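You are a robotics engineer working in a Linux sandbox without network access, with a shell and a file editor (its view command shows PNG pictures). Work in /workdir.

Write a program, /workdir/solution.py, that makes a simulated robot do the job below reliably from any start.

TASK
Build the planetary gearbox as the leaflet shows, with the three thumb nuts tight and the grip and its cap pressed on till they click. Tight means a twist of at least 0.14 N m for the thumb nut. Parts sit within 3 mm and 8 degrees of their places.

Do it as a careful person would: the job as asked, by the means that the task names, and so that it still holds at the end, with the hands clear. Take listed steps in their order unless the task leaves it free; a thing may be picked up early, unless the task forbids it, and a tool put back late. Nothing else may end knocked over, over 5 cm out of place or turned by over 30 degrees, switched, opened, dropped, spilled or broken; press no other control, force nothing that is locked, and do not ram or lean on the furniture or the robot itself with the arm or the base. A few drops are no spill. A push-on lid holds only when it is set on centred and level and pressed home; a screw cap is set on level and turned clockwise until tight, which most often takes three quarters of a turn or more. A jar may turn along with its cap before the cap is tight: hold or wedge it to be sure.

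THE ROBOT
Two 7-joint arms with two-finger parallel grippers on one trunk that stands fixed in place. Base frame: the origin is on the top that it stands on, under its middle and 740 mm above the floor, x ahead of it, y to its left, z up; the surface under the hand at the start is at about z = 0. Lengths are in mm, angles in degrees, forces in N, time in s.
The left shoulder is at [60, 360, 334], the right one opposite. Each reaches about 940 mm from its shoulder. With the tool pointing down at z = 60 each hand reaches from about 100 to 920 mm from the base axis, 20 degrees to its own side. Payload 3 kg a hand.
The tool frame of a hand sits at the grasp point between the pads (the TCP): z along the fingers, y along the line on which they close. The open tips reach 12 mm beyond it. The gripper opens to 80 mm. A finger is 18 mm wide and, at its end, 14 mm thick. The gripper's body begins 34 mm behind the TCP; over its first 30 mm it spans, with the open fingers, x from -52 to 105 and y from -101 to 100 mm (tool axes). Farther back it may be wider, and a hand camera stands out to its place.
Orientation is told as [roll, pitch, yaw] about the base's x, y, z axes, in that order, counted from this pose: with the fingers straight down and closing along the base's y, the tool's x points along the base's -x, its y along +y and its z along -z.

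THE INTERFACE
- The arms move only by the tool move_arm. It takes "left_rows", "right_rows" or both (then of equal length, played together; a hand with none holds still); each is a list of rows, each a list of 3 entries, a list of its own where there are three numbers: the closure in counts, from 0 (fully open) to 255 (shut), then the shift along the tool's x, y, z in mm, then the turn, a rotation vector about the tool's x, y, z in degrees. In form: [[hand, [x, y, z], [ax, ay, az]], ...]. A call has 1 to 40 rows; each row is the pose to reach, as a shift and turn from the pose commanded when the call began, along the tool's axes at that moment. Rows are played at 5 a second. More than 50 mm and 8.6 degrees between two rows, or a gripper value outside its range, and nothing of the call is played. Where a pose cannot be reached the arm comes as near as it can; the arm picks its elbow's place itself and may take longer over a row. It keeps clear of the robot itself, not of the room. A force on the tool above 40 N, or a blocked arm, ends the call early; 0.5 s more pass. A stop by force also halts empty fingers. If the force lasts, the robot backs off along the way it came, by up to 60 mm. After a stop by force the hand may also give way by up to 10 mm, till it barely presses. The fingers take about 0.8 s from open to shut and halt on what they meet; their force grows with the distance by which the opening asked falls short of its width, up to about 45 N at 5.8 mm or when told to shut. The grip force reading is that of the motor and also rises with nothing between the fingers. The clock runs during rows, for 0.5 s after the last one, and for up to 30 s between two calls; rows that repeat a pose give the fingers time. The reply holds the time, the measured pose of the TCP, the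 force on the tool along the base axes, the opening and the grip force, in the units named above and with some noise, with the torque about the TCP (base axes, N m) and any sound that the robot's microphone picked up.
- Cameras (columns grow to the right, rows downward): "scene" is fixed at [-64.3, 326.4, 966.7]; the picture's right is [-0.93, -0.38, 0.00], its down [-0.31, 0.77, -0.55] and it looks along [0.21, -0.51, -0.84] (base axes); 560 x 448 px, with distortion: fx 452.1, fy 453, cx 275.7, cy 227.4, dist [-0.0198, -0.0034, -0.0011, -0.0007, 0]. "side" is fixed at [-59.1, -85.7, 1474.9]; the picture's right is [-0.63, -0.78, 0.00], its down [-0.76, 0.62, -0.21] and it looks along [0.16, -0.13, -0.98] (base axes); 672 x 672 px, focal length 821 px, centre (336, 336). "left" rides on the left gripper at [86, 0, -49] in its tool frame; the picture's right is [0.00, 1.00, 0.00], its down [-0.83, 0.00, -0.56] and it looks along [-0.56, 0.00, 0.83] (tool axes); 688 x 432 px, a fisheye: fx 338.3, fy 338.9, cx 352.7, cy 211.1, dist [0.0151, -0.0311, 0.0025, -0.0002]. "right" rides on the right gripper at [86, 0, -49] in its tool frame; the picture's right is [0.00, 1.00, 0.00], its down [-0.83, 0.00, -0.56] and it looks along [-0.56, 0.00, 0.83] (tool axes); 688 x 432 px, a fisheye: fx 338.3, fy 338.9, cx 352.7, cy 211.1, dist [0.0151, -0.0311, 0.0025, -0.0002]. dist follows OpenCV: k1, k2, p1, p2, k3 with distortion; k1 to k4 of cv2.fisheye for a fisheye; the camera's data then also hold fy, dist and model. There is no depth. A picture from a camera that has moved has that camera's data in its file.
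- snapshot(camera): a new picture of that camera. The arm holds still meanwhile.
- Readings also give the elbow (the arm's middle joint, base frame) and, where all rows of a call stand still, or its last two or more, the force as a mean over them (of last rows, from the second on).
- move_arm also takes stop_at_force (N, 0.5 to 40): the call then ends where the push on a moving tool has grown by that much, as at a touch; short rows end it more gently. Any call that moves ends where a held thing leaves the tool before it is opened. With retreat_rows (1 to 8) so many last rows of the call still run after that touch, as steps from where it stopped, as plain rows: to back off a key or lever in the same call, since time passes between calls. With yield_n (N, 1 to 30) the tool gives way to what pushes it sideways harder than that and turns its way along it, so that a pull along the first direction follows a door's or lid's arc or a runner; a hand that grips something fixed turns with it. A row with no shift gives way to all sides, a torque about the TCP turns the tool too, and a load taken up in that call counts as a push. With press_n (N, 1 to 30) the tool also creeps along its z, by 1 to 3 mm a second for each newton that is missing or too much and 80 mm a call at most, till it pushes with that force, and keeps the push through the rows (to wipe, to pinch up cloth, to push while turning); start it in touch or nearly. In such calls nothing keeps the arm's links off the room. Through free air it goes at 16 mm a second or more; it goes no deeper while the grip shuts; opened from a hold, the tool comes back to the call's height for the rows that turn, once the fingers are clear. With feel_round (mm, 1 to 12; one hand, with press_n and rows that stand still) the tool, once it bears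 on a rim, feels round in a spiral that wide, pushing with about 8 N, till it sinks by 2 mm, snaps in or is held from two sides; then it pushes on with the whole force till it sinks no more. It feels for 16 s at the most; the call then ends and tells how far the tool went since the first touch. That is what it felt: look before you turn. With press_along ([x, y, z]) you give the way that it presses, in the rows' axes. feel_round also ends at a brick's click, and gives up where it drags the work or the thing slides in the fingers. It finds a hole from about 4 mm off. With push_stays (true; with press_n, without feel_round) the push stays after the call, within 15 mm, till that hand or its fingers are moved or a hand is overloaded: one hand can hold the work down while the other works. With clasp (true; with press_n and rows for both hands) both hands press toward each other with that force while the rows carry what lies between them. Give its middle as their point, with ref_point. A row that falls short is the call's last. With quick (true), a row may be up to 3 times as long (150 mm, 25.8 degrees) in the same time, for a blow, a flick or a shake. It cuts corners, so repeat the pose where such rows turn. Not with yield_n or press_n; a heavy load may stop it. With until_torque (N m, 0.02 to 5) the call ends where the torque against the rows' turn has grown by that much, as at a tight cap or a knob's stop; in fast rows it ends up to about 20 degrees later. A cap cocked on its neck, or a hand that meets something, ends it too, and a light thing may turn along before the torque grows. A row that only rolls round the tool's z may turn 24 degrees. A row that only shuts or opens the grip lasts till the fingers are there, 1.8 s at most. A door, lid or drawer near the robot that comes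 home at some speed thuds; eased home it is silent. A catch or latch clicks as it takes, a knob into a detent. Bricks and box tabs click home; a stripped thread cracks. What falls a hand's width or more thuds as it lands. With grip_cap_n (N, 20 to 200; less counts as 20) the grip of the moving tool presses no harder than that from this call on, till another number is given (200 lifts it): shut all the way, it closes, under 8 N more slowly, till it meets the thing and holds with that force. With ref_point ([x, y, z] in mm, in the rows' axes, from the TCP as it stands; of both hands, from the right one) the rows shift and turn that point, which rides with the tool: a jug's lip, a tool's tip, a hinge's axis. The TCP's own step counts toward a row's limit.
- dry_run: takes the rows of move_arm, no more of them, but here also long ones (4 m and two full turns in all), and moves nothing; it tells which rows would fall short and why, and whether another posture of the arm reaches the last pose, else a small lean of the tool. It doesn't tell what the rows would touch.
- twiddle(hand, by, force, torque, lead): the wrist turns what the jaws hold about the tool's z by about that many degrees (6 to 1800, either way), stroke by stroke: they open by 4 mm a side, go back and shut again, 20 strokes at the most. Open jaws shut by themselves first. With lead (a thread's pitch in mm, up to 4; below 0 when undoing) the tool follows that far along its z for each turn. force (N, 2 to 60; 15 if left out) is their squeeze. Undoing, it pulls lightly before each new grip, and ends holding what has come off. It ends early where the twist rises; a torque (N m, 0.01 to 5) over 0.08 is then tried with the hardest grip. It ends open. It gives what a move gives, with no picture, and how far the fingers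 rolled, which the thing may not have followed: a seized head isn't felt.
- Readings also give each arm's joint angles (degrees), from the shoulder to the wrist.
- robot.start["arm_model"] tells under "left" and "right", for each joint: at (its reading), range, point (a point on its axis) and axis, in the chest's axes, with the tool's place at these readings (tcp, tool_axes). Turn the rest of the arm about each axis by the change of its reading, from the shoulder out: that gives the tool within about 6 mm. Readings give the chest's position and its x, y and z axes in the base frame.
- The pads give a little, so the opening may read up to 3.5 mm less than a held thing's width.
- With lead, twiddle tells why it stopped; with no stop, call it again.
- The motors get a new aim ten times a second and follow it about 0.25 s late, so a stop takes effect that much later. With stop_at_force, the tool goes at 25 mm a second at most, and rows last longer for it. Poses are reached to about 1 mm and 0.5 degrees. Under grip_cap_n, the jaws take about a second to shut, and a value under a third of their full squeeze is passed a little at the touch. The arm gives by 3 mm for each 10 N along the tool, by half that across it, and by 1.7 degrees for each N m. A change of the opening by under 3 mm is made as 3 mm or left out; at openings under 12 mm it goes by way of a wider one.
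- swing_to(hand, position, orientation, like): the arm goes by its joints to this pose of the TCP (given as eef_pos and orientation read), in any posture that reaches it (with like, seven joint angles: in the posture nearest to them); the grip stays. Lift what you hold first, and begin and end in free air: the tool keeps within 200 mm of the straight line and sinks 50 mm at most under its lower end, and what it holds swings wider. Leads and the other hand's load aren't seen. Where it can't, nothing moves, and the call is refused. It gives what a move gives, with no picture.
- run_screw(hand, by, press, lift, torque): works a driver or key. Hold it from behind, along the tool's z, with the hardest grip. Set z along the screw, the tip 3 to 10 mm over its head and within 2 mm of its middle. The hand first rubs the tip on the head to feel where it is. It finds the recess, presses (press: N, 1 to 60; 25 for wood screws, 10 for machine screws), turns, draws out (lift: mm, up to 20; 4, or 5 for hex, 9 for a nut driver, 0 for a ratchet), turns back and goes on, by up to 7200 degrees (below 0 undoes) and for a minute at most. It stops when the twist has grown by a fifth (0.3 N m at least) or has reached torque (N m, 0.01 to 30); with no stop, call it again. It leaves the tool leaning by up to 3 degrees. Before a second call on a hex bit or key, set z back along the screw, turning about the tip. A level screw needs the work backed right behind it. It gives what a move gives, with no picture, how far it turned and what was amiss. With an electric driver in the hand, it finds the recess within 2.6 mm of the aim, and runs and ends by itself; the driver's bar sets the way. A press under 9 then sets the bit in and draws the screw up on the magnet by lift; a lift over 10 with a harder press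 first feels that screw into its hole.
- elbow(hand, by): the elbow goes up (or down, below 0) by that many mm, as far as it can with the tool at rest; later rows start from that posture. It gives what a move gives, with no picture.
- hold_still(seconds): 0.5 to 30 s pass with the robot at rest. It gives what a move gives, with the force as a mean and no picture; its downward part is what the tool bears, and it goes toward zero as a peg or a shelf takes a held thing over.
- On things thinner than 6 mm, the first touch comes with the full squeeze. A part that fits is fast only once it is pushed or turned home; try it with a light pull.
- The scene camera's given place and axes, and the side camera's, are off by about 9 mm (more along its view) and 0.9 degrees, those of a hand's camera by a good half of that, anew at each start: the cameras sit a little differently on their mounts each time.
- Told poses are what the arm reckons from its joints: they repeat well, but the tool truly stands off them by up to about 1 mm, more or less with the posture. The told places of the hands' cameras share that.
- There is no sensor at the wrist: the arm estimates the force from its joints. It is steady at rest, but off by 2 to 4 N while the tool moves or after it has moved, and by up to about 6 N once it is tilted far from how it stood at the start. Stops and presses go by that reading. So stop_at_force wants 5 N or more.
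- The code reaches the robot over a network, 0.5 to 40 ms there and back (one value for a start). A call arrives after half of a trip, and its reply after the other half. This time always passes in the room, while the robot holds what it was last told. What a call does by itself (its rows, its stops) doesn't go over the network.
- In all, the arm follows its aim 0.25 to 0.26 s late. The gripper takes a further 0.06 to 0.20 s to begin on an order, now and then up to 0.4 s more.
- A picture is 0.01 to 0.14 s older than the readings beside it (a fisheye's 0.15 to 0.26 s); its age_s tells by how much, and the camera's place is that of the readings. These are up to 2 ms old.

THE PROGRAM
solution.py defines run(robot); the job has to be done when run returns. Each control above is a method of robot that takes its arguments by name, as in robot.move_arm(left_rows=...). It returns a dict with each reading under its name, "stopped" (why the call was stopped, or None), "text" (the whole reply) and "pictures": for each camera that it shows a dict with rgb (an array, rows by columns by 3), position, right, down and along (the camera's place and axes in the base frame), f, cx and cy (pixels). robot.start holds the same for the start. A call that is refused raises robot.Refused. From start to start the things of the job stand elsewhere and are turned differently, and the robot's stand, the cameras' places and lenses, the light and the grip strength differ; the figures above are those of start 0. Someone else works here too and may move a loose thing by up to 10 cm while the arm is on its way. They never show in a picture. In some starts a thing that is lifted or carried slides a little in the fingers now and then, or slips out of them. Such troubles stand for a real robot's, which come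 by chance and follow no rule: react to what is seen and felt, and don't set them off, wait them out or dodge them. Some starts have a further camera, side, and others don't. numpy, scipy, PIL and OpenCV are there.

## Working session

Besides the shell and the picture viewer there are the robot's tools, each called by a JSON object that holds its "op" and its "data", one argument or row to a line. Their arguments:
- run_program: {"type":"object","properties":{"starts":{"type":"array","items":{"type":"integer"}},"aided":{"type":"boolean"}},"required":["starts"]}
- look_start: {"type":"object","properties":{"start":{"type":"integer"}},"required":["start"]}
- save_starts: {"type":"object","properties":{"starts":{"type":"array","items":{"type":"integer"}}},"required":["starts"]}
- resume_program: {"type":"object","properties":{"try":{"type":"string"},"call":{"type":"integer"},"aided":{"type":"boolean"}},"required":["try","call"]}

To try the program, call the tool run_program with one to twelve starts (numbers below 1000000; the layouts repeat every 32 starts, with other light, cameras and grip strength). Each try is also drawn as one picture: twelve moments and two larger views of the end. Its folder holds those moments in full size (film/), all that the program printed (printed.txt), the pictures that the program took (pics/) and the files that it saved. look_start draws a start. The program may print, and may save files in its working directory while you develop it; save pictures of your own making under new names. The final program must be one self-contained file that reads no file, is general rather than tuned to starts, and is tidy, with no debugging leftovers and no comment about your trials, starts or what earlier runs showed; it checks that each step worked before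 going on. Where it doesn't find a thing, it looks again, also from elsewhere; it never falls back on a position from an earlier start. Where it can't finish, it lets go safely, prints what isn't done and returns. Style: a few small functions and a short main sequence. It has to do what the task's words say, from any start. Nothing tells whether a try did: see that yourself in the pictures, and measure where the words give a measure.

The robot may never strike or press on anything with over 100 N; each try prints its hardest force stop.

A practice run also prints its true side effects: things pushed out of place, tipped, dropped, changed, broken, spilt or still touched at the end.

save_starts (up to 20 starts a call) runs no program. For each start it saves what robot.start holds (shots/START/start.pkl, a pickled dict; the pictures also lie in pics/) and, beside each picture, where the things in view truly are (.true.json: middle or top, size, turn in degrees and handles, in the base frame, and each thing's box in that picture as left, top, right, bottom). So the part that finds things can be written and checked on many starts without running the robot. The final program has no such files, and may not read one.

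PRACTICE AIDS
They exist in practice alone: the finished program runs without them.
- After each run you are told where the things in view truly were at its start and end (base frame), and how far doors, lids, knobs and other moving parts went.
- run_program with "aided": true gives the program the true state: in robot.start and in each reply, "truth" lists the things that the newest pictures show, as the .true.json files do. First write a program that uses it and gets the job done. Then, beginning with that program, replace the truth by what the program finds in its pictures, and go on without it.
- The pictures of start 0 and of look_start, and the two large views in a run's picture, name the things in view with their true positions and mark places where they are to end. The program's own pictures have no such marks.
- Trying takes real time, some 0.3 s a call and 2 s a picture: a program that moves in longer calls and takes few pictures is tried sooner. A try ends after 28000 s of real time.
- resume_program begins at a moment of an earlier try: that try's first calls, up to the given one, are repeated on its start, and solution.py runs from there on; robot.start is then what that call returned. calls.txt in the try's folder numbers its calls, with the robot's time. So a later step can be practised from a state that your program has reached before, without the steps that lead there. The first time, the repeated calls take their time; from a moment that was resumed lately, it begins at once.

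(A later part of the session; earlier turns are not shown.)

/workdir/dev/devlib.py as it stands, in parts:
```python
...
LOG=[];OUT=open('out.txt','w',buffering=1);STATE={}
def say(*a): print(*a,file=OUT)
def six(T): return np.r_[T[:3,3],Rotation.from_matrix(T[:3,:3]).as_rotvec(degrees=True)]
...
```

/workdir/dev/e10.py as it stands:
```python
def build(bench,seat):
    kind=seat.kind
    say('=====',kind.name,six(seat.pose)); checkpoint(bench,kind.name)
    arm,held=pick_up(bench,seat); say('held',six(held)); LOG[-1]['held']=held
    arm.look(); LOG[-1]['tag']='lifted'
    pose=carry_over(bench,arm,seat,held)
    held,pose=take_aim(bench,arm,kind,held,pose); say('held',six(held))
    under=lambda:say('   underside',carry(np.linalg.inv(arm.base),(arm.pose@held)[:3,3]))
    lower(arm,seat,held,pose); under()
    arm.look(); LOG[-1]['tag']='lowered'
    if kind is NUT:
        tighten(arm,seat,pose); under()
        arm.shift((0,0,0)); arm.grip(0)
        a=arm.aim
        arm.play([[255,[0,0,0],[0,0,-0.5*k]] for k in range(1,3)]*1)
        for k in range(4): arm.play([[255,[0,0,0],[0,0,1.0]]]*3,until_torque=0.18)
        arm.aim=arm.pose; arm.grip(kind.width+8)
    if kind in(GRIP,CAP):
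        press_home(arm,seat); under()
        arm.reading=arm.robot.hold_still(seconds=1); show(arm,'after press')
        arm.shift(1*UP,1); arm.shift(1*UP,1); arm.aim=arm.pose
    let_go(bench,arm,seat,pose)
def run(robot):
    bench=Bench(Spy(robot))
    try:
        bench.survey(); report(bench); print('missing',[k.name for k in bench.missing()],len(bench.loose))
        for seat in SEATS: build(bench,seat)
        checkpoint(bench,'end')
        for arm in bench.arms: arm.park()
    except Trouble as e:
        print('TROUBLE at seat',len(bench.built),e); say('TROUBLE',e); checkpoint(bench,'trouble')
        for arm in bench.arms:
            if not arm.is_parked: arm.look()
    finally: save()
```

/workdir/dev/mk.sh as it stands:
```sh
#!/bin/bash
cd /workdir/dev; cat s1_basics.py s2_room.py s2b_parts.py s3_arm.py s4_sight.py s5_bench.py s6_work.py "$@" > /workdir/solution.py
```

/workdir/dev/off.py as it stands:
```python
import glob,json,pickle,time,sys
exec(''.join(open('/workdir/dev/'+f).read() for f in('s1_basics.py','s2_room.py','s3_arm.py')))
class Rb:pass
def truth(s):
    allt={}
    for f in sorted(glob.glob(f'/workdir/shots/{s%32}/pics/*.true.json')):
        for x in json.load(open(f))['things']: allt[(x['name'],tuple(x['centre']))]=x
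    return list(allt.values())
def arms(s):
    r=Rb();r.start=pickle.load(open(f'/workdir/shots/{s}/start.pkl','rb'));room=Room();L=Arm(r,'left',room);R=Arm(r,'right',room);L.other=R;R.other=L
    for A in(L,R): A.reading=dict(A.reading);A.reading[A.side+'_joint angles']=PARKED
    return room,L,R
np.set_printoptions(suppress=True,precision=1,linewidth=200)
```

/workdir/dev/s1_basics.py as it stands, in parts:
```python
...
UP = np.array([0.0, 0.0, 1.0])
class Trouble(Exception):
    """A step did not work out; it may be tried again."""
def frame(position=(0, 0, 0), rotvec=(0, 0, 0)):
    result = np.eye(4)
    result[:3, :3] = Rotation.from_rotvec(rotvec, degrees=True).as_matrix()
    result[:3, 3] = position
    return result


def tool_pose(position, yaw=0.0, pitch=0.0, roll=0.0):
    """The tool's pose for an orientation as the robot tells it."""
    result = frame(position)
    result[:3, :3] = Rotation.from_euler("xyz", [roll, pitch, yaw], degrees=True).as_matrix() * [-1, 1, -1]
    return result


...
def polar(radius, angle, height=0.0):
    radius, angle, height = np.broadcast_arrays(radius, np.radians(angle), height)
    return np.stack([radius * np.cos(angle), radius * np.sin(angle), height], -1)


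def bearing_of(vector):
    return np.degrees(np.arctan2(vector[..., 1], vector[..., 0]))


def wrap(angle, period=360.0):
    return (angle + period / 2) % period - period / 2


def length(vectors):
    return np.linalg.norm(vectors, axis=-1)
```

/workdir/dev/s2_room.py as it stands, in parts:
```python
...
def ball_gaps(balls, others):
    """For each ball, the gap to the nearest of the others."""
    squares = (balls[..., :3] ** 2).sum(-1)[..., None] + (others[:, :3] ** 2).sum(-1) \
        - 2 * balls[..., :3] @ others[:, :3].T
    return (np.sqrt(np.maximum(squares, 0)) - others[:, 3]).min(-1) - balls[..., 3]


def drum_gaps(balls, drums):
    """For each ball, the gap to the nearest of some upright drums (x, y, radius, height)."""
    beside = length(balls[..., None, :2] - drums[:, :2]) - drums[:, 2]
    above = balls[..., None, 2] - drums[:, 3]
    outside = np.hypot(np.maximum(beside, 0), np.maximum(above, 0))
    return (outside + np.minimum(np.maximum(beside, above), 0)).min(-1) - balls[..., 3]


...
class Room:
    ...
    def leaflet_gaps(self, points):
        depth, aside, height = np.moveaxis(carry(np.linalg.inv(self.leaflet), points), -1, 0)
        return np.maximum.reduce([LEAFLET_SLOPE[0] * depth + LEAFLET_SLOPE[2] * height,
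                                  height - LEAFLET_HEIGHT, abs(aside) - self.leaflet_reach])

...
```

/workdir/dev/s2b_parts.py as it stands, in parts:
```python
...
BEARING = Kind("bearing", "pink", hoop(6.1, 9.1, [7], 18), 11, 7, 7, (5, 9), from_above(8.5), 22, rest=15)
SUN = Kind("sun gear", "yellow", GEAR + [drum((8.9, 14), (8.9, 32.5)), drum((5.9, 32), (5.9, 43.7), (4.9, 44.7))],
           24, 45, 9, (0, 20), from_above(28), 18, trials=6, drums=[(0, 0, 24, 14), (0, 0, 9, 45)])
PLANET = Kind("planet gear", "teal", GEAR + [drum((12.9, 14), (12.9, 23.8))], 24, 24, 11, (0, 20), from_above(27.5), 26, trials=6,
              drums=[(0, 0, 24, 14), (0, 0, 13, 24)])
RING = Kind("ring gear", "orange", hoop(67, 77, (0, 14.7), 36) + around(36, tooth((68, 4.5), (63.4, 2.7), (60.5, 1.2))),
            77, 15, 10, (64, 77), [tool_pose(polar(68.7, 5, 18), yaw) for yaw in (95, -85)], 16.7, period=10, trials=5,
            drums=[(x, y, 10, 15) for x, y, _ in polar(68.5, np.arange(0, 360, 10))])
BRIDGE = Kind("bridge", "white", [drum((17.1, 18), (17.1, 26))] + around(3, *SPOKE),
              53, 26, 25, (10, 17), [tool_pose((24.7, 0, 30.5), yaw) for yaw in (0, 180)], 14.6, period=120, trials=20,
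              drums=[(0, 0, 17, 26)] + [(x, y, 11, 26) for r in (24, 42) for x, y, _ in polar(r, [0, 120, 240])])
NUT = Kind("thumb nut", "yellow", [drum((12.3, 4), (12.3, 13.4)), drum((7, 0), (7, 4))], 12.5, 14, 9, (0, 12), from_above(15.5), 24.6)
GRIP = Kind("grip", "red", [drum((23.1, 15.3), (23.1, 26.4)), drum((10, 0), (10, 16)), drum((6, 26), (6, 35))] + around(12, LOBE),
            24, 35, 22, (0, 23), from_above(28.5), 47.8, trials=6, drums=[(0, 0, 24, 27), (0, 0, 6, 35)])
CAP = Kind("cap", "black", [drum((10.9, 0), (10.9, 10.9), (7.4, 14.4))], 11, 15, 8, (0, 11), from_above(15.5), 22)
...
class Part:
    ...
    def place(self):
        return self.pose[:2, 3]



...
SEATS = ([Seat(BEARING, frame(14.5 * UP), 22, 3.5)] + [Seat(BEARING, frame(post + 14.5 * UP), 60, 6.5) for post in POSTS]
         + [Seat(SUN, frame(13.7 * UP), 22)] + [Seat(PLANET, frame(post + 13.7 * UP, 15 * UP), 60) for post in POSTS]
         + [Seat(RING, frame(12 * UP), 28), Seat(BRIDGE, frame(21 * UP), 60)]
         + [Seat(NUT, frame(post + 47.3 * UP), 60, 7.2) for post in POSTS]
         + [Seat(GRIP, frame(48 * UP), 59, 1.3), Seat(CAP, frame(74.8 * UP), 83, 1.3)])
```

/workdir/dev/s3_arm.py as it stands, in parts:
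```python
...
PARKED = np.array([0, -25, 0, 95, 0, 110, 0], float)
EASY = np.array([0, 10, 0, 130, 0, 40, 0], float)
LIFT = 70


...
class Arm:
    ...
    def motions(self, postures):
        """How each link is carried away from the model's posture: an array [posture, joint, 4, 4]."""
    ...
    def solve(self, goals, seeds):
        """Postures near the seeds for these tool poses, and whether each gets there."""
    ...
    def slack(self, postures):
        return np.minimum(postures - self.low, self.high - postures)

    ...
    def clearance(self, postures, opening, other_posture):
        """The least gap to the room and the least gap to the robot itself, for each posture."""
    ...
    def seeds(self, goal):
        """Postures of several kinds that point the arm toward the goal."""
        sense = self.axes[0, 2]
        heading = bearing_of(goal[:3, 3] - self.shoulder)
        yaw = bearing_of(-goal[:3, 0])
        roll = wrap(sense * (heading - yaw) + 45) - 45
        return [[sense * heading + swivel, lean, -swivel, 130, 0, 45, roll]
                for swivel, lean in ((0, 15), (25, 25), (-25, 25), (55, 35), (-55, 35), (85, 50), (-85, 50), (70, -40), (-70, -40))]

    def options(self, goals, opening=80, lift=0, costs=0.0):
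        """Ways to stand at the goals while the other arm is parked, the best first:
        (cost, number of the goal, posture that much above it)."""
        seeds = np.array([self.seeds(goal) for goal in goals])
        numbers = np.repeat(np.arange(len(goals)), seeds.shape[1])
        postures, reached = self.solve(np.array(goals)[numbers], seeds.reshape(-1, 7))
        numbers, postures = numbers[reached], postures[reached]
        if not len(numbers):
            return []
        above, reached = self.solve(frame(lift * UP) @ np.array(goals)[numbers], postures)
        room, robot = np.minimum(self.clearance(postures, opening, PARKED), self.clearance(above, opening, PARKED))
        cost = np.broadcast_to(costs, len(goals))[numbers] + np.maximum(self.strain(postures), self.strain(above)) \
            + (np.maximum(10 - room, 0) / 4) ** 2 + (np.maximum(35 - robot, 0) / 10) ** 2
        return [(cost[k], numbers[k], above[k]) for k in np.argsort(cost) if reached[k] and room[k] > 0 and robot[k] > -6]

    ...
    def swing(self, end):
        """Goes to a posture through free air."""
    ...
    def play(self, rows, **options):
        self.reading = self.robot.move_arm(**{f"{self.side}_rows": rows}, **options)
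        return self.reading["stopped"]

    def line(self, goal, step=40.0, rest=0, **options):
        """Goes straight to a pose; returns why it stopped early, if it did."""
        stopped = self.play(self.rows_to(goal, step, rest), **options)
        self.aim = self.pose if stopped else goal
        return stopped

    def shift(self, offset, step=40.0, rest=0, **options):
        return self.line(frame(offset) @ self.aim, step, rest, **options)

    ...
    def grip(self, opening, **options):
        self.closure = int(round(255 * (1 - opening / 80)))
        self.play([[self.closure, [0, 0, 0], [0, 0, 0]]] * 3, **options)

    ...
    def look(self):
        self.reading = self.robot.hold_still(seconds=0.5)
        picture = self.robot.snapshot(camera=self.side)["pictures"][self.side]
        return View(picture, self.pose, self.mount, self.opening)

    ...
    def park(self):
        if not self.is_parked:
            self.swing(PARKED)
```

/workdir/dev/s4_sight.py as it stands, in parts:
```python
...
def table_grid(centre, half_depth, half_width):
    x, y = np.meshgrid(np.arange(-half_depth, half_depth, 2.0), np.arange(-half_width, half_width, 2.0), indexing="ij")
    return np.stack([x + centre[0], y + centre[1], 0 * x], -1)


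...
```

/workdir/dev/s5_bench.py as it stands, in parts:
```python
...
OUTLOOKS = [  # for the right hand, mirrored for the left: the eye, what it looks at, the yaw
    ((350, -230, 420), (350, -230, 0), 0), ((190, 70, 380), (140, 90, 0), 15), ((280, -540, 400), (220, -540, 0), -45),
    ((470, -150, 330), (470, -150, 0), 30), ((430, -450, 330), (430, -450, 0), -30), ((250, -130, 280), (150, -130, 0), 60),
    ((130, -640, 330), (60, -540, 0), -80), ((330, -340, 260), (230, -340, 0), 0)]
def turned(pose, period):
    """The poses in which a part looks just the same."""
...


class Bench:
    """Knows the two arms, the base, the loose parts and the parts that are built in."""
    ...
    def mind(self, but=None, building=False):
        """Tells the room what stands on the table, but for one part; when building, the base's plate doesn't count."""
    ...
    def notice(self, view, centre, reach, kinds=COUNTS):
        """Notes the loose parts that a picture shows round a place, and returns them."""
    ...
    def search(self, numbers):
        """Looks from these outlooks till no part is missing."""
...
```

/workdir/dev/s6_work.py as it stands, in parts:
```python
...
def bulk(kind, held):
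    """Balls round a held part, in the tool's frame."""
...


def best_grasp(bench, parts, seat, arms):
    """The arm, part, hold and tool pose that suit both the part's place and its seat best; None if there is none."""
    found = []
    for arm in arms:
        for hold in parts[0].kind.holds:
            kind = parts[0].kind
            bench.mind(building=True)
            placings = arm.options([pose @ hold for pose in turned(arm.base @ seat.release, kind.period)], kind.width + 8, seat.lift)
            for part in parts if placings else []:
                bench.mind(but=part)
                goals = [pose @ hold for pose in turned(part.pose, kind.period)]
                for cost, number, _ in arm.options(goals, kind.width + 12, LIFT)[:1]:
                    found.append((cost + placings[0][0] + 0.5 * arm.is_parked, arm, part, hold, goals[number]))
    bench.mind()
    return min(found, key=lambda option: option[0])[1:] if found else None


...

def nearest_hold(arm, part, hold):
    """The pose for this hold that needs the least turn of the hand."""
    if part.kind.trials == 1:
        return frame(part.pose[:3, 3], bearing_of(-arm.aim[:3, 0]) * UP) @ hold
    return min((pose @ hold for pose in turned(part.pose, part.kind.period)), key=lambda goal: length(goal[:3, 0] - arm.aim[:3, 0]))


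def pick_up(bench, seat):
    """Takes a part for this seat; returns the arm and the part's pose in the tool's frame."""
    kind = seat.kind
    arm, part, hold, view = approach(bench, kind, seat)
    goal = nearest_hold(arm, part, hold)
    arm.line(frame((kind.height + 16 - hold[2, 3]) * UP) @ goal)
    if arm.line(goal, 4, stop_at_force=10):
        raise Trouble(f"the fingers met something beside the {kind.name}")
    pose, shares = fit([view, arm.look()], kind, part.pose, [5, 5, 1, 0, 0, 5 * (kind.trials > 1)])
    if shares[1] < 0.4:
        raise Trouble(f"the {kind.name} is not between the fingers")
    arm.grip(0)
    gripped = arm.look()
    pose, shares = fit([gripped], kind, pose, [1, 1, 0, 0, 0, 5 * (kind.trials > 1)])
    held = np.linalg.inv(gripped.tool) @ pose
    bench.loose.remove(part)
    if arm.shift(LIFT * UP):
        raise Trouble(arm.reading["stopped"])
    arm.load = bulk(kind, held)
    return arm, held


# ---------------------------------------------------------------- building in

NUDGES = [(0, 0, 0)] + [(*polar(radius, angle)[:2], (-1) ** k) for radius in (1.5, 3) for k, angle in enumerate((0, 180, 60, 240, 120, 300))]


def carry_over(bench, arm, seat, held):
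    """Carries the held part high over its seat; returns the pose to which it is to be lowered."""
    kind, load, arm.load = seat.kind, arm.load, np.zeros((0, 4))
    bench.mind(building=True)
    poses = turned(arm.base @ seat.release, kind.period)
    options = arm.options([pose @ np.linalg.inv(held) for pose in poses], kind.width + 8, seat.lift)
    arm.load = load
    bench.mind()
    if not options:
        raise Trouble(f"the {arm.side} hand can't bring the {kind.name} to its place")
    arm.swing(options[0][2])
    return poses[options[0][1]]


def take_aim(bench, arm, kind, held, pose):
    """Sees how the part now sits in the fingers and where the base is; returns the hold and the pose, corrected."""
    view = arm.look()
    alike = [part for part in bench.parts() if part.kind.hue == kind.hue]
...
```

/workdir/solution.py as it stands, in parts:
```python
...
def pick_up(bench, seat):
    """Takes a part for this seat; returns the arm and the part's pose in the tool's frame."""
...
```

```bash
cd /workdir/dev; python3 - <<'E'
s=open('e10.py').read()
a=s.index("        arm.shift((0,0,0)); arm.grip(0)"); b=s.index("    if kind in(GRIP,CAP)")
s=s[:a]+'''        if seat is SEATS[12]:
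            arm.grip(0)
            for k in range(8): arm.play([[255,[0,0,0],[0,0,1.0]]]*3)
            arm.aim=arm.pose; arm.grip(kind.width+8)
'''+s[b:]
open('e10.py','w').write(s)
E
./mk.sh devlib.py e10.py; cat t5.py | head -40; python3 - <<'E'
import json,glob
for s in (0,7):
    allt={}
    for f in sorted(glob.glob(f'/workdir/shots/{s}/pics/*.true.json')):
        for x in json.load(open(f))['things']: allt[(x['name'],tuple(x['centre']))]=x
    print(s,[(k[0],k[1]) for k in allt])
print(x)
E
```

```text
exec(open('t2.py').read().split('if __name__')[0])
K4=pickle.load(open('../runs/004_start23/log.pkl','rb'));m=calmount('right');ml=calmount('left')
K=pickle.load(open('../runs/005_start23/log.pkl','rb'));out=[]
V=lambda idx:[mkview(K[i],m) for i in idx]
for mm,idx,c in((m,range(17),(339.8,.8)),(ml,range(22,39),(340.5,.4))):
  shapefit([mkview(K4[i],mm,True) for i in idx],'black',lambda r0,h0,l,w,h:[drum((r0,0),(r0,h0))]+around(4,carry(frame(rotvec=45*UP),block((80,l),(-w,w),(0,h)))),[85.5,15,103.5,9.7,4.7],[c[0],c[1],0,0],out,reaches=(4,2,2))
def gear(rr,h,w0,r1,w1,r2,w2,c0,c1): return [drum((rr,0),(rr,h))]+around(12,tooth_((16,w0,0,c0,h-c1,h),(r1,w1,0,c0,h-c1,h),(r2,w2,c0*.9,c0,h-c1,h-c1*.9)))
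G=[17,14,3.2,21.3,2.2,23.8,.7,2.3,2.6];R=(3,2,2)
shapefit(V(range(12,18)),'yellow',lambda *a:gear(*a[:9])+[drum((a[9],14),(a[9],a[10])),drum((a[11],30),(a[11],a[12]-1),(a[11]-1,a[12]))],G+[9,32.4,5.9,45],[334.2,-268.7,0,57.4],out,reaches=R)
shapefit(V(range(18,24)),'teal',lambda *a:gear(*a[:9])+[drum((a[9],14),(a[9],a[10]))],G+[12.9,24],[458.9,-169.6,0,64],out,reaches=R)
shapefit(V(range(24,30)),'red',lambda r0,r1,w,z0,z1:[drum((r0,z0),(r0,z1))]+around(12,np.vstack([block([r0-2],(-2.6*w,2.6*w),(z0,z1)),block([r1],(-w,w),(z0,z1))])),[23,23.9,2.4,15,26.4],[362.7,-127.5,0,-161.3],out,fixed=[2],reaches=R)
shapefit(V(range(6,12)),'black',lambda r,z,r2,h:[drum((r,0),(r,z),(r2,h))],[11,11,8,15],[292.6,-188,0,0],out,fixed=[3],reaches=R)
shapefit(V(range(30,36)),'yellow',lambda r,z0,z1:[drum((r,z0),(r,z1))],[12.3,4,13.5],[358.2,206.8,0,0],out,fixed=[2,3],reaches=R)
shapefit(V(range(42,45)),'orange',lambda ro,ri,h,w0,r1,w1,r2,w2,c0,c1:hoop(ri,ro,(0,h),36)+around(36,tooth_((68,w0,0,c0,h-c1,h),(r1,w1,0,c0,h-c1,h),(r2,w2,c0*.9,c0,h-c1,h-c1*.9))),[77,67,14.6,4.5,63,2.6,60.5,1.25,2.3,2.3],[165,101,0,70.7],out,reaches=R)
shapefit(V(range(0,6)),'pink',lambda a,b:hoop(a,b,[22],18),[6,9],[231,-149,0,0],out,fixed=[3])
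0 [('skate bearing', (340.0, -405.0, 19.0)), ('skate bearing', (319.0, -434.0, 19.0)), ('skate bearing', (298.0, -463.0, 19.0)), ('skate bearing', (277.0, -493.0, 19.0)), ('sun gear', (433.0, -442.0, 23.0)), ('planet gear', (158.0, -186.0, 12.0)), ('planet gear', (128.0, -560.0, 12.0)), ('planet gear', (468.0, -115.0, 12.0)), ('ring gear', (284.0, -42.0, 8.0)), ('three-armed bridge', (464.0, 55.0, 13.0)), ('thumb nut', (211.0, 238.0, 7.0)), ('thumb nut', (104.0, -109.0, 7.0)), ('thumb nut', (141.0, 5.0, 7.0)), ('hand grip', (445.0, -580.0, 18.0)), ('centre cap', (484.0, -221.0, 8.0)), ('gearbox leaflet', (641.0, -93.0, 133.0))]
7 [('skate bearing', (177.0, -68.0, 19.0)), ('skate bearing', (187.0, -102.0, 19.0)), ('skate bearing', (197.0, -137.0, 19.0)), ('skate bearing', (207.0, -171.0, 19.0)), ('sun gear', (218.0, 12.0, 23.0)), ('planet gear', (353.0, -108.0, 12.0)), ('planet gear', (453.0, -236.0, 12.0)), ('planet gear', (352.0, -23.0, 12.0)), ('ring gear', (213.0, 345.0, 8.0)), ('three-armed bridge', (429.0, 225.0, 13.0)), ('thumb nut', (57.0, 467.0, 7.0)), ('thumb nut', (434.0, 522.0, 7.0)), ('thumb nut', (425.0, 423.0, 7.0)), ('hand grip', (264.0, -277.0, 18.0)), ('centre cap', (276.0, -157.0, 8.0)), ('printed pot', (660.0, -320.0, 35.0))]
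{'name': 'printed pot', 'centre': [660.0, -320.0, 35.0], 'size': [80.0, 80.0, 70.0], 'yaw': -90.0, 'tilt': 0, 'foot_top_z': [0.0, 70.0], 'box': [577, 98, 601, 114]}
```

```bash
cd /workdir/dev; cat > lay.py <<'E'
# base position for each layout from the saved pictures -> layouts.pkl
exec(open('/workdir/dev/off.py').read())
def proj(c,P):
    q=(P-c['position'])@np.array([c['right'],c['down'],c['along']]).T
    if c.get('model','').startswith('fish'):
        r=np.hypot(q[:,0],q[:,1]);a=np.arctan2(r,q[:,2]);u=q[:,:2]*(a/r)[:,None]
    else: u=q[:,:2]/q[:,2:]
    return u*c['f']+[c['cx'],c['cy']]
out={}
for s in range(32):
    st=pickle.load(open(f'/workdir/shots/{s}/start.pkl','rb'));T=truth(s);best=[]
    for x in (290,340):
        for y in range(-200,201,50):
            P=np.vstack([polar(r,np.arange(0,360,15),12) for r in(25,60,75)])+[x,y,0];sc=0
            for c in st['pictures'].values():
                u=proj(c,P).round().astype(int);h,w=c['rgb'].shape[:2];ok=(u>=0).all(1)&(u<[w,h]).all(1)
                p=c['rgb'][u[ok,1],u[ok,0]].astype(float);sc+=((p.max(1)<75)&(np.ptp(p,axis=1)<22)).sum()-2*((p[:,0]-p[:,2]>45)).sum()
            free=min(np.hypot(t['centre'][0]-x,t['centre'][1]-y) for t in T)
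            best.append((sc-(free<95)*300,x,y))
    best.sort(reverse=True);out[s]=best[0][1:];print(s,best[0],best[1][0],[ (t['centre'][:2],t['yaw']) for t in T if 'leaf' in t['name']],end=' | ')
pickle.dump(out,open('layouts.pkl','wb'))
E
python3 lay.py
```

```text
0 (np.int64(196), 340, -200) 35 [([641.0, -93.0], -91.0)] | 1 (np.int64(121), 340, 0) 54 [([628.0, 30.0], -93.0)] | 2 (np.int64(167), 290, 50) 56 [([593.0, 83.0], -91.0)] | 3 (np.int64(148), 340, 0) 10 [([639.0, 12.0], -92.0)] | 4 (np.int64(196), 340, 200) 62 [([634.0, 194.0], -88.0)] | 5 (np.int64(106), 340, 100) 6 [] | 6 (np.int64(173), 290, -50) 39 [([530.0, -18.0], -85.0)] | 7 (np.int64(179), 340, 100) 53 [] | 8 (np.int64(157), 340, 100) 39 [] | 9 (np.int64(138), 340, 0) 21 [([622.0, 28.0], -89.0)] | 10 (np.int64(81), 340, 100) -19 [([639.0, 102.0], -92.0)] | 11 (np.int64(177), 340, 0) 95 [([634.0, 0.0], -90.0)] | 12 (np.int64(113), 340, 0) 6 [] | 13 (np.int64(132), 340, -100) 75 [([630.0, -126.0], -90.0)] | 14 (np.int64(129), 290, 50) 34 [([555.0, 149.0], -89.0)] | 15 (np.int64(126), 290, 50) 53 [([569.0, -15.0], -87.0)] | 16 (np.int64(171), 340, -200) 73 [([630.0, -234.0], -89.0)] | 17 (np.int64(116), 340, 100) 47 [([643.0, 110.0], -89.0)] | 18 (np.int64(118), 290, 0) -32 [([586.0, -15.0], -89.0)] | 19 (np.int64(148), 340, -50) 29 [([635.0, 31.0], -90.0)] | 20 (np.int64(164), 340, 100) 46 [([643.0, 38.0], -90.0)] | 21 (np.int64(106), 340, 100) 64 [([620.0, 27.0], -90.0)] | 22 (np.int64(152), 340, -100) 47 [([634.0, -100.0], -90.0)] | 23 (np.int64(73), 340, 50) 70 [([624.0, -6.0], -89.0)] | 24 (np.int64(165), 340, 0) 49 [([631.0, 7.0], -87.0)] | 25 (np.int64(143), 340, 0) 33 [([634.0, 0.0], -90.0)] | 26 (np.int64(131), 340, 0) 23 [([621.0, 15.0], -90.0)] | 27 (np.int64(128), 290, 50) 56 [([586.0, 149.0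], -91.0)] | 28 (np.int64(146), 340, 0) 50 [([627.0, 26.0], -87.0)] | 29 (np.int64(156), 340, 0) 48 [([631.0, 17.0], -89.0)] | 30 (np.int64(119), 340, -100) -6 [([646.0, -123.0], -90.0)] | 31 (np.int64(138), 290, -50) -5 [([582.0, 6.0], -91.0)] | 
```

```bash
cd /workdir/dev; cat > plan.py <<'E'
import sys
exec(open('/workdir/dev/off.py').read())
for f in('s2b_parts','s4_sight','s5_bench','s6_work'): exec(open(f'/workdir/dev/{f}.py').read())
NAMES={'skate bearing':BEARING,'sun gear':SUN,'planet gear':PLANET,'ring gear':RING,'three-armed bridge':BRIDGE,'thumb nut':NUT,'hand grip':GRIP,'centre cap':CAP}
LAY=pickle.load(open('/workdir/dev/layouts.pkl','rb'));LAY[23]=(340,0)
def world(s):
    r=Rb();r.start=pickle.load(open(f'/workdir/shots/{s}/start.pkl','rb'));b=Bench(r)
    b.base=frame((*LAY[s],0));b.room.wall=LAY[s][1]+850
    for A in b.arms: A.reading=dict(A.reading);A.reading[A.side+'_joint angles']=PARKED;A.base=b.base
    b.room.leaflet,b.room.leaflet_reach=frame((LAY[s][0]+190,LAY[s][1],0)),225
    for t in truth(s):
        if 'leaf' in t['name']: b.room.leaflet=frame((*t['centre'][:2],0),(t['yaw']+90)*UP)@frame((-96,0,0))
        if t['name'] in NAMES:
            k=NAMES[t['name']];p=frame((*t['centre'][:2],k.rest),t['yaw']*UP)
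            if k is PLANET: p=p@frame(rotvec=15*UP)
            if k is BRIDGE: p=p@frame(rotvec=90*UP)@frame((-10.5,0,0))
            b.loose.append(Part(k,p))
    b.pegs=[p.place for p in b.loose if p.kind is BEARING];b.mind()
    return b
if __name__=='__main__':
  for s in map(int,sys.argv[1:]) if sys.argv[1:] else range(32):
    b=world(s);out=[];t=time.time()
    for seat in SEATS:
        parts=[p for p in b.loose if p.kind is seat.kind]
        if not parts: out.append('?');b.built.append(seat);continue
        g=best_grasp(b,parts,seat,b.arms)
        if g is None: out.append(f'[{seat.kind.name} {parts[0].place}]');part=parts[0]
        else:
            arm,part,hold,goal=g;b.mind(but=part);c,_,q=arm.options([goal],seat.kind.width+12,LIFT)[0];out.append(f'{arm.side[0]}{c:.0f}')
        b.loose.remove(part);b.built.append(seat)
    print(s,' '.join(out),'%.0fs'%(time.time()-t),flush=True)
E
nohup python3 plan.py > plan.txt 2>&1 &
sleep 60; cat plan.txt
```

```text
0 [bearing [ 340. -405.]] [bearing [ 319. -434.]] [bearing [ 298. -463.]] [bearing [ 277. -493.]] r0 r0 l0 [planet gear [ 128. -560.]] l0 l0 r0 l1 l4 r0 l0 8s
1 l0 l1 l1 l1 l0 r0 l0 l1 r0 r1 l0 l0 l0 r0 l0 8s
2 l0 l0 l0 l1 l0 l0 r0 l0 r0 r1 l0 r0 [thumb nut [324. 460.]] r0 r0 9s
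3 l0 l0 l0 l0 r0 r0 l0 l0 r0 l0 l0 l0 [thumb nut [ 14. 208.]] r0 l0 9s
4 r0 r1 r2 r9 r0 l0 r0 l0 l0 r1 r8 [thumb nut [241. 531.]] [thumb nut [559. 460.]] r0 r0 8s
5 l0 l0 l0 l0 [sun gear [110.  10.]] r0 l6 [planet gear [ 156. -264.]] r0 l0 r0 r1 [thumb nut [205. 523.]] r0 l0 8s
6 l0 l0 l1 l1 [sun gear [ 272. -447.]] l0 l0 l1 r5 r0 r0 l0 [thumb nut [201. 425.]] l1 l0 8s
```

```bash
cd /workdir/dev; cat > t7.py <<'E'
exec(open('/workdir/dev/off.py').read())
room,L,R=arms(23);room.wall=2000;room.leaflet=frame((2000,0,0))
print(R.low,R.high)
rng=np.random.default_rng(0)
for r in (110,140,170,200,230,260,290):
  for ang in (0,90):
    p=R.shoulder*[1,1,0]+polar(r,ang,16)
    N=1500
    goals=np.array([tool_pose(p,y) for y in rng.uniform(-180,180,N)])
    seeds=rng.uniform(R.low+10,R.high-10,(N,7))
    q,ok=R.solve(goals,seeds);q,ok=R.solve(goals,q);q=q[ok];g=goals[ok]
    if not len(q): print(r,ang,'none');continue
    a,b=R.clearance(q,36,PARKED);sl=R.slack(q).min(1);sc=np.minimum(b,2*sl)
    k=np.argsort(-sc)[:3]
    for i in k[:2]: print(r,ang,len(q),q[i],'yaw %.0f'%bearing_of(-g[i,:3,0]),'room %.0f self %.0f slack %.0f'%(a[i],b[i],sl[i]))
E
python3 t7.py; cat plan.txt
```

```text
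[-164.  -99. -164.    6. -164.  -33. -209.] [164.  99. 164. 174. 164. 179. 119.]
110 0 none
110 90 none
140 0 326 [ -22.3   16.9    7.4  168.6 -158.     5.7  -34.9] yaw 178 room 15 self 13 slack 5
140 0 326 [ 21.3  16.9  -6.9 168.4 158.8   5.6  22.5] yaw -167 room 15 self 12 slack 5
140 90 329 [113.7  16.8  -8.  168.8 156.9   5.9  51. ] yaw -102 room 15 self 12 slack 5
140 90 329 [  63.7   16.8    9.2  169.1 -155.1    6.3  -12. ] yaw -120 room 15 self 13 slack 5
170 0 499 [ -17.3   17.8    3.4  164.3 -153.5    2.3  -23.1] yaw 163 room 15 self 42 slack 10
170 0 499 [ -17.3   17.8    3.4  164.3 -153.4    2.3  -94.9] yaw -126 room 15 self 20 slack 10
170 90 504 [  71.4   17.8    3.9  164.5 -152.1    2.6  -44.7] yaw -88 room 15 self 42 slack 9
170 90 504 [110.7  17.7  -4.9 165.  149.9   3.   25.8] yaw -70 room 15 self 34 slack 9
200 0 478 [ 10.7  19.2   1.9 159.8 149.8  -1.2  99.4] yaw 123 room 15 self 45 slack 14
200 0 478 [ -11.    19.1   -1.8  159.9 -149.2   -1.1  -29.8] yaw 166 room 15 self 71 slack 14
200 90 558 [  78.5   19.1   -1.6  160.  -148.3   -1.    -5.9] yaw -129 room 15 self 40 slack 14
200 90 558 [  78.5   19.1   -1.6  160.  -148.3   -1.  -113.8] yaw -21 room 15 self 26 slack 14
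230 0 598 [   4.3   20.8    7.8  155.5  143.9   -4.7 -152.3] yaw 20 room 15 self 55 slack 18
230 0 598 [  3.9  21.    7.7 155.2 145.8  -4.9  24.5] yaw -159 room 15 self 102 slack 18
230 90 725 [  80.7   19.8   -6.7  158.3 -131.5   -3.    68.1] yaw 138 room 15 self 41 slack 16
230 90 725 [  75.    19.    -3.1  160.3 -124.    -1.2  105.7] yaw 90 room 15 self 42 slack 13
260 0 935 [ -3.1  23.1  14.6 151.1 138.8  -8.6 -55.5] yaw -73 room 15 self 90 slack 23
260 0 935 [   3.1   23.1  -14.6  151.1 -138.5   -8.6 -152.3] yaw -79 room 15 self 87 slack 23
260 90 918 [  66.    18.6    4.2  161.7 -100.2    1.3   81.4] yaw 89 room 15 self 19 slack 12
260 90 918 [  88.3   20.4  -15.4  158.3 -110.1   -5.7   91.4] yaw 93 room 15 self 18 slack 16
290 0 880 [  -8.4   26.2   17.3  144.5  143.6  -12.8 -128.3] yaw -9 room 15 self 108 slack 20
290 0 880 [   9.2   26.1  -18.8  145.1 -140.3  -12.8  -43.9] yaw 177 room 15 self 162 slack 20
290 90 885 [ 89.2  16.3   2.2 170.8   4.9  -7.1 -60.5] yaw 147 room 15 self -2 slack 3
290 90 885 [ 71.6  18.7   0.9 161.3 -80.7   0.3   4.8] yaw 148 room 15 self -2 slack 13
0 [bearing [ 340. -405.]] [bearing [ 319. -434.]] [bearing [ 298. -463.]] [bearing [ 277. -493.]] r0 r0 l0 [planet gear [ 128. -560.]] l0 l0 r0 l1 l4 r0 l0 8s
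1 l0 l1 l1 l1 l0 r0 l0 l1 r0 r1 l0 l0 l0 r0 l0 8s
2 l0 l0 l0 l1 l0 l0 r0 l0 r0 r1 l0 r0 [thumb nut [324. 460.]] r0 r0 9s
3 l0 l0 l0 l0 r0 r0 l0 l0 r0 l0 l0 l0 [thumb nut [ 14. 208.]] r0 l0 9s
4 r0 r1 r2 r9 r0 l0 r0 l0 l0 r1 r8 [thumb nut [241. 531.]] [thumb nut [559. 460.]] r0 r0 8s
5 l0 l0 l0 l0 [sun gear [110.  10.]] r0 l6 [planet gear [ 156. -264.]] r0 l0 r0 r1 [thumb nut [205. 523.]] r0 l0 8s
6 l0 l0 l1 l1 [sun gear [ 272. -447.]] l0 l0 l1 r5 r0 r0 l0 [thumb nut [201. 425.]] l1 l0 8s
7 l0 l0 l0 l0 l0 l0 r0 r0 r0 l0 l0 l0 [thumb nut [ 57. 467.]] l0 l0 9s
8 l0 l0 l0 l0 l1 l0 r0 r0 r0 l0 l1 l4 [thumb nut [242. 480.]] l0 r0 9s
9 l0 l0 l0 l10 r0 r0 l0 r0 r0 l2 l0 r0 r9 r0 l0 9s
10 l0 l0 l0 l0 r0 r0 r0 l2 r0 r0 l0 r0 l0 l0 [cap [328.   5.]] 10s
```

```bash
cd /workdir/dev; pkill -f plan.py; python3 - <<'E'
s=open('s3_arm.py').read()
a=s.index("        sense = self.axes[0, 2]"); b=s.index("    def options")
s=s[:a]+'''        heading, yaw = bearing_of(goal[:3, 3] - self.shoulder), bearing_of(-goal[:3, 0])
        return [[heading + first, *middle, wrap(heading + first + middle[1] - middle[3] - yaw + 45) - 45] for first, *middle in POSTURES]

'''+s[b:]
s=s.replace("LIFT = 70\n","""POSTURES = [(swivel, lean, -swivel, 130, 0, 45) for swivel, lean in ((0, 15), (25, 25), (-25, 25), (55, 35), (-55, 35), (85, 50), (-85, 50))] \\
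    + [(10, 20, 0, 158, 148, 0), (-10, 20, 0, 158, -148, 0)]  # with the wrist turned over, for places near the arm's foot
LIFT = 70
""")
open('s3_arm.py','w').write(s)

s=open('s6_work.py').read()
a=s.index("def best_grasp"); b=s.index("def nearest_hold")
s=s[:a]+'''def best_grasp(bench, parts, choices):
    """The handiest of these (arm, hold, cost) for one of the parts, as (arm, part, hold, posture above it); None if none is."""
    found = []
    for part in parts:
        bench.mind(but=part)
        for arm, hold, cost in choices:
            goals = [pose @ hold for pose in turned(part.pose, part.kind.period)]
            found += [(cost + strain + 0.5 * arm.is_parked, arm, part, hold, posture)
                      for strain, _, posture in arm.options(goals, part.kind.width + 12, LIFT)[:1]]
    bench.mind()
    return min(found, key=lambda option: option[0])[1:] if found else None


def plan_grasp(bench, parts, seat):
    """A grasp that also suits the seat, or else any grasp, even a leaning one; and whether it suits the seat."""
    kind = seat.kind
    bench.mind(building=True)
    choices = [(arm, hold, cost) for arm in bench.arms for hold in kind.holds for cost, _, _ in
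               arm.options([pose @ hold for pose in turned(arm.base @ seat.release, kind.period)], kind.width + 8, seat.lift)[:1]]
    grasp = best_grasp(bench, parts, choices)
    if grasp:
        return grasp, True
    choices = [(arm, frame(abs(lean) / 15 * UP) @ hold @ frame(rotvec=(0, lean, 0)), abs(lean) / 10)
               for arm in bench.arms for hold in kind.holds for lean in (0, -10, 10, 20, 30)]
    grasp = best_grasp(bench, parts, choices)
    if grasp:
        return grasp, False
    raise Trouble(f"no hand can take the {kind.name}")


def approach(bench, seat):
    """Brings a hand over a loose part for this seat and looks at it from there."""
    kind = seat.kind
    for _ in range(6):
        parts = [part for part in bench.loose if part.kind is kind]
        if not parts:
            bench.search(range(len(OUTLOOKS)))
            continue
        (arm, part, hold, posture), direct = plan_grasp(bench, parts, seat)
        arm.other.park()
        arm.grip(kind.width + 12)
        arm.swing(posture)
        view = arm.look()
        bench.loose.remove(part)
        for seen in bench.notice(view, part.place, (150, 150)):
            if seen.kind is kind and length(seen.place - part.place) < 10:
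                return arm, seen, hold, view, direct
    raise Trouble(f"the {kind.name} is not to be found")


'''+s[b:]
s=s.replace("arm, part, hold, view = approach(bench, kind, seat)","arm, part, hold, view, direct = approach(bench, seat)")
s=s.replace('''    arm.load = bulk(kind, held)
    return arm, held
''','''    arm.load = bulk(kind, held)
    return arm, held, direct


def put_down(bench, arm, kind, held):
    """Stands the held part on a free patch of the table that is easy to get at."""
    load, arm.load = arm.load, np.zeros((0, 4))
    places = table_grid((320, 0), 140, 260)[::10, ::10].reshape(-1, 3)
    places = np.c_[places, np.full(len(places), kind.radius)]
    room = np.minimum.reduce([drum_gaps(places, bench.room.drums * [1, 1, 1, 9]), bench.room.leaflet_gaps(places[:, :3]) - kind.radius - 30,
                              ball_gaps(places, np.array([[*other.shoulder[:2], 0, 260] for other in bench.arms]))])
    poses = [pose for place in places[np.argsort(-room)[:4], :3] for pose in turned(frame(place), max(kind.period, 30))]
    options = arm.options([pose @ np.linalg.inv(held) for pose in poses], kind.width + 8, LIFT)
    arm.load = load
    if not options:
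        raise Trouble(f"there is no room to put the {kind.name} down")
    pose = poses[options[0][1]]
    arm.swing(options[0][2])
    arm.line(frame(10 * UP) @ pose @ np.linalg.inv(held))
    arm.shift(-12 * UP, 1, stop_at_force=6)
    arm.load = np.zeros((0, 4))
    arm.grip(kind.width + 12)
    arm.shift(LIFT * UP)
    bench.loose.append(Part(kind, pose))
    bench.mind()
''')
open('s6_work.py','w').write(s)

s=open('plan.py').read()
a=s.index("        g=best_grasp"); b=s.index("        b.loose.remove(part)")
s=s[:a]+'''        try:
            (arm,part,hold,q),direct=plan_grasp(b,parts,seat);b.mind(but=part)
            low=arm.solve((frame(-LIFT*UP)@arm.motions(q)[0,6]@arm.tool)[None],[q])[0];g=np.array(arm.clearance(low,seat.kind.width+12,PARKED))[:,0]
            c=arm.strain(low)[0];T=arm.motions(q)[0,6]@arm.tool
            out.append(f'{arm.side[0]}{c:.0f}'+('F' if abs(q[4])>90 else '')+('' if direct else f'(lean{np.degrees(np.arcsin(T[2,0])):.0f})')+(f'<{seat.kind.name[:4]} {part.place[0]:.0f},{part.place[1]:.0f} gaps {g[0]:.0f},{g[1]:.0f}>' if g[0]<2 or g[1]<10 else ''))
        except Trouble: out.append(f'[{seat.kind.name} {parts[0].place}]');part=parts[0]
'''+s[b:]
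open('plan.py','w').write(s)
E
export OMP_NUM_THREADS=1 OPENBLAS_NUM_THREADS=1; (python3 plan.py $(seq 0 15) > plan1.txt 2>&1 &  python3 plan.py $(seq 16 31) > plan2.txt 2>&1; wait); cat plan1.txt plan2.txt
```

```text
0 r5F r5F r5F r5F r0 r0 l1 r5F l0 l0 r0 r1 r5F r0 l0 7s
1 l1 r1 l1 r6F l0 r0 r0 l1 r0 r1 l0 l0 l0 r0 l1 8s
2 l0 l0 l1 l1<bear 158,-91 gaps 1,18> r0 l0 r0 l1 r0 r1 l0 r0 l4 r0 r0 8s
3 l0 l0 l0 l0 r0 r0 l0 l1 r0 l0 l0 l0 r1(lean30) r0 l0 8s
4 r0 r1 r2 r0<bear 118,46 gaps 13,6> r0 l0 r0 l1 l0 r1 r1 l6F l0(lean-10)<thum 559,460 gaps 2,240> r0 r0 7s
5 l0 l0 r0 l0 r2(lean20)<sun  110,10 gaps 40,10> r0 r10F l1(lean-10) r0 r0 r0 r1 l5F r0 l0 8s
6 l0 l1 l2 l2 r6F l0 l1 r1 r1 r0 r0 r0 r2(lean30) r5F l0 8s
7 l0 l1 r1 l2 r0 r0 r0 r0 r0 l0 l0 l0 [thumb nut [ 57. 467.]] l0 l0 8s
8 l0 l0 r0 l0 l1 l0 r0 r0 r0 l0 l0 l0 l5F l0 r0 8s
9 l1 l1 l1 l1 r0 r0 l0 r0 r0 l1 l0 r0 r1<thum 63,151 gaps 14,8> r0 l0 8s
10 r0 l0 l0 l0 r0 r0 r0 r6F r0 r0 l0 r0 l0 l1 [cap [328.   5.]] 9s
11 l0 l0 l1 l1 r0 r0 l0 r5F r0 r0 l0 r1 r0(lean30) r0 l0 7s
12 r6F r5F r1<bear 117,-50 gaps 7,4> r5F r0 l0 l0 l12<plan 165,-263 gaps 49,7> r0 r0 r0 l0 l5F r0 r0 7s
13 l0 l0 l0 l0 r1 r0 l0 r6F r0 r0 r0 r1<thum 97,62 gaps 14,7> r0(lean-10) r0 l1 8s
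14 l1 l1 r1 l1 r1 r0 l0 r7F l0 r0 r0 r1 r1(lean30) l0 r0 8s
15 l1 l1 l1 l1 r1<sun  69,141 gaps 51,9> r0 r0 r21F r0 r0 l0 l4F r0(lean-10) r5F l1 8s
16 l1 l0 l1 r5F r0 r0 l1 r0 l0 r0 r0 l0 r0 r8F l1(lean-10)<cap 172,-368 gaps 14,-0> 8s
17 r0 r0 r0 r0 r0 r0 l0 r19F<plan 41,-88 gaps 49,6> r0 l0 l0 r0 l1 l1 r0 8s
18 l0 l0 l0 r1 r0 r0 l1 l10 r0 r0 r0 r0 r0 r0 l0 8s
19 l1 l1 l10<bear 161,-223 gaps 12,9> l1<bear 182,-252 gaps 2,37> r1 r0 l1 l1 r0 r0 r0 l0<thum 532,279 gaps 1,226> r1 r0 r6F 7s
20 r0 l0 l1 l1 r0 l0 r0 l1 r0 r0 l0 l3 l5F r0 l0 7s
21 l0 l0 r0 l0 r0 r0 l1 r1(lean20)<plan 95,42 gaps 50,3> r0 l0 l0 l4 l7F(lean-10)<thum 111,461 gaps 14,0> r0 l0 8s
22 l0 l0 l0 l0 r0 r0 l0 r0 r0 r0 r0 r0 r1 r5F r0 8s
23 l0 l0 l0 l0 l0 r0 r0 l9 r0 r0 r0 r0 r0 r0 l0 8s
24 l9 l10 l11 l1<bear 175,-248 gaps 1,32> l1 r0 l0 r0 r0 l0 l0 r0 l0<thum 551,326 gaps 1,227> r0 l0 8s
25 l0 l0 l0 l0 r0 r0 r0 r1 r0 l0 l0 l0 r1 r0 l0 8s
26 l0 l0 l0 l0 r0 l0 l1 [planet gear [ 86. -13.]] r0 l0 r1 l1 l3 r6F<grip 70,-81 gaps 53,8> r0 9s
27 l0 l0 l0 l0 r0 l0 l0 r5F r0 r0 l0 r0 r1 r0 l1 7s
28 r0 r0 l0 l0 r0 l0 l1 r6F<plan 99,-76 gaps 30,10> r0 r0 r0 r0 r0(lean10)<thum 441,-10 gaps 2,230> l0 r0 9s
29 l0 l0 l0 l0 r0 r0 r1<plan 94,-51 gaps 49,-4> l11(lean30) r0 r0 r0 l0 l0 l0 r0 9s
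30 l0 l0 l0 l2 l1 r0 l0 r1 r0 r0 r0 r0 r0(lean-10) r0 l0 8s
31 l0 l1 l1 l2 l0 l0 r5F r6F r0 l5F r0 r0 r0(lean-10) r0 [cap [  18. -256.]] 8s
```

```bash
cd /workdir/dev
python3 - <<'E'
s=open('e10.py').read()
s=s.replace("""    arm,held=pick_up(bench,seat); say('held',six(held)); LOG[-1]['held']=held
    arm.look(); LOG[-1]['tag']='lifted'
""","""    for _ in range(3):
        arm,held,direct=pick_up(bench,seat); say('held',six(held),direct,arm.posture); LOG[-1]['held']=held
        arm.look(); LOG[-1]['tag']='lifted'
        if direct: break
        put_down(bench,arm,kind,held)
""")
s=s.replace("""            if not arm.is_parked: arm.look()
""","""            if not arm.is_parked: arm.look(); say([(t['name'],t['centre'],t['tilt']) for t in STATE.get('truth') or [] if t['tilt']>5]); arm.shift(60*UP); arm.look()
""")
open('e10.py','w').write(s)
E
./mk.sh devlib.py e10.py; python3 -c "import ast;ast.parse(open('/workdir/solution.py').read())"
```

```text
(no output)
```

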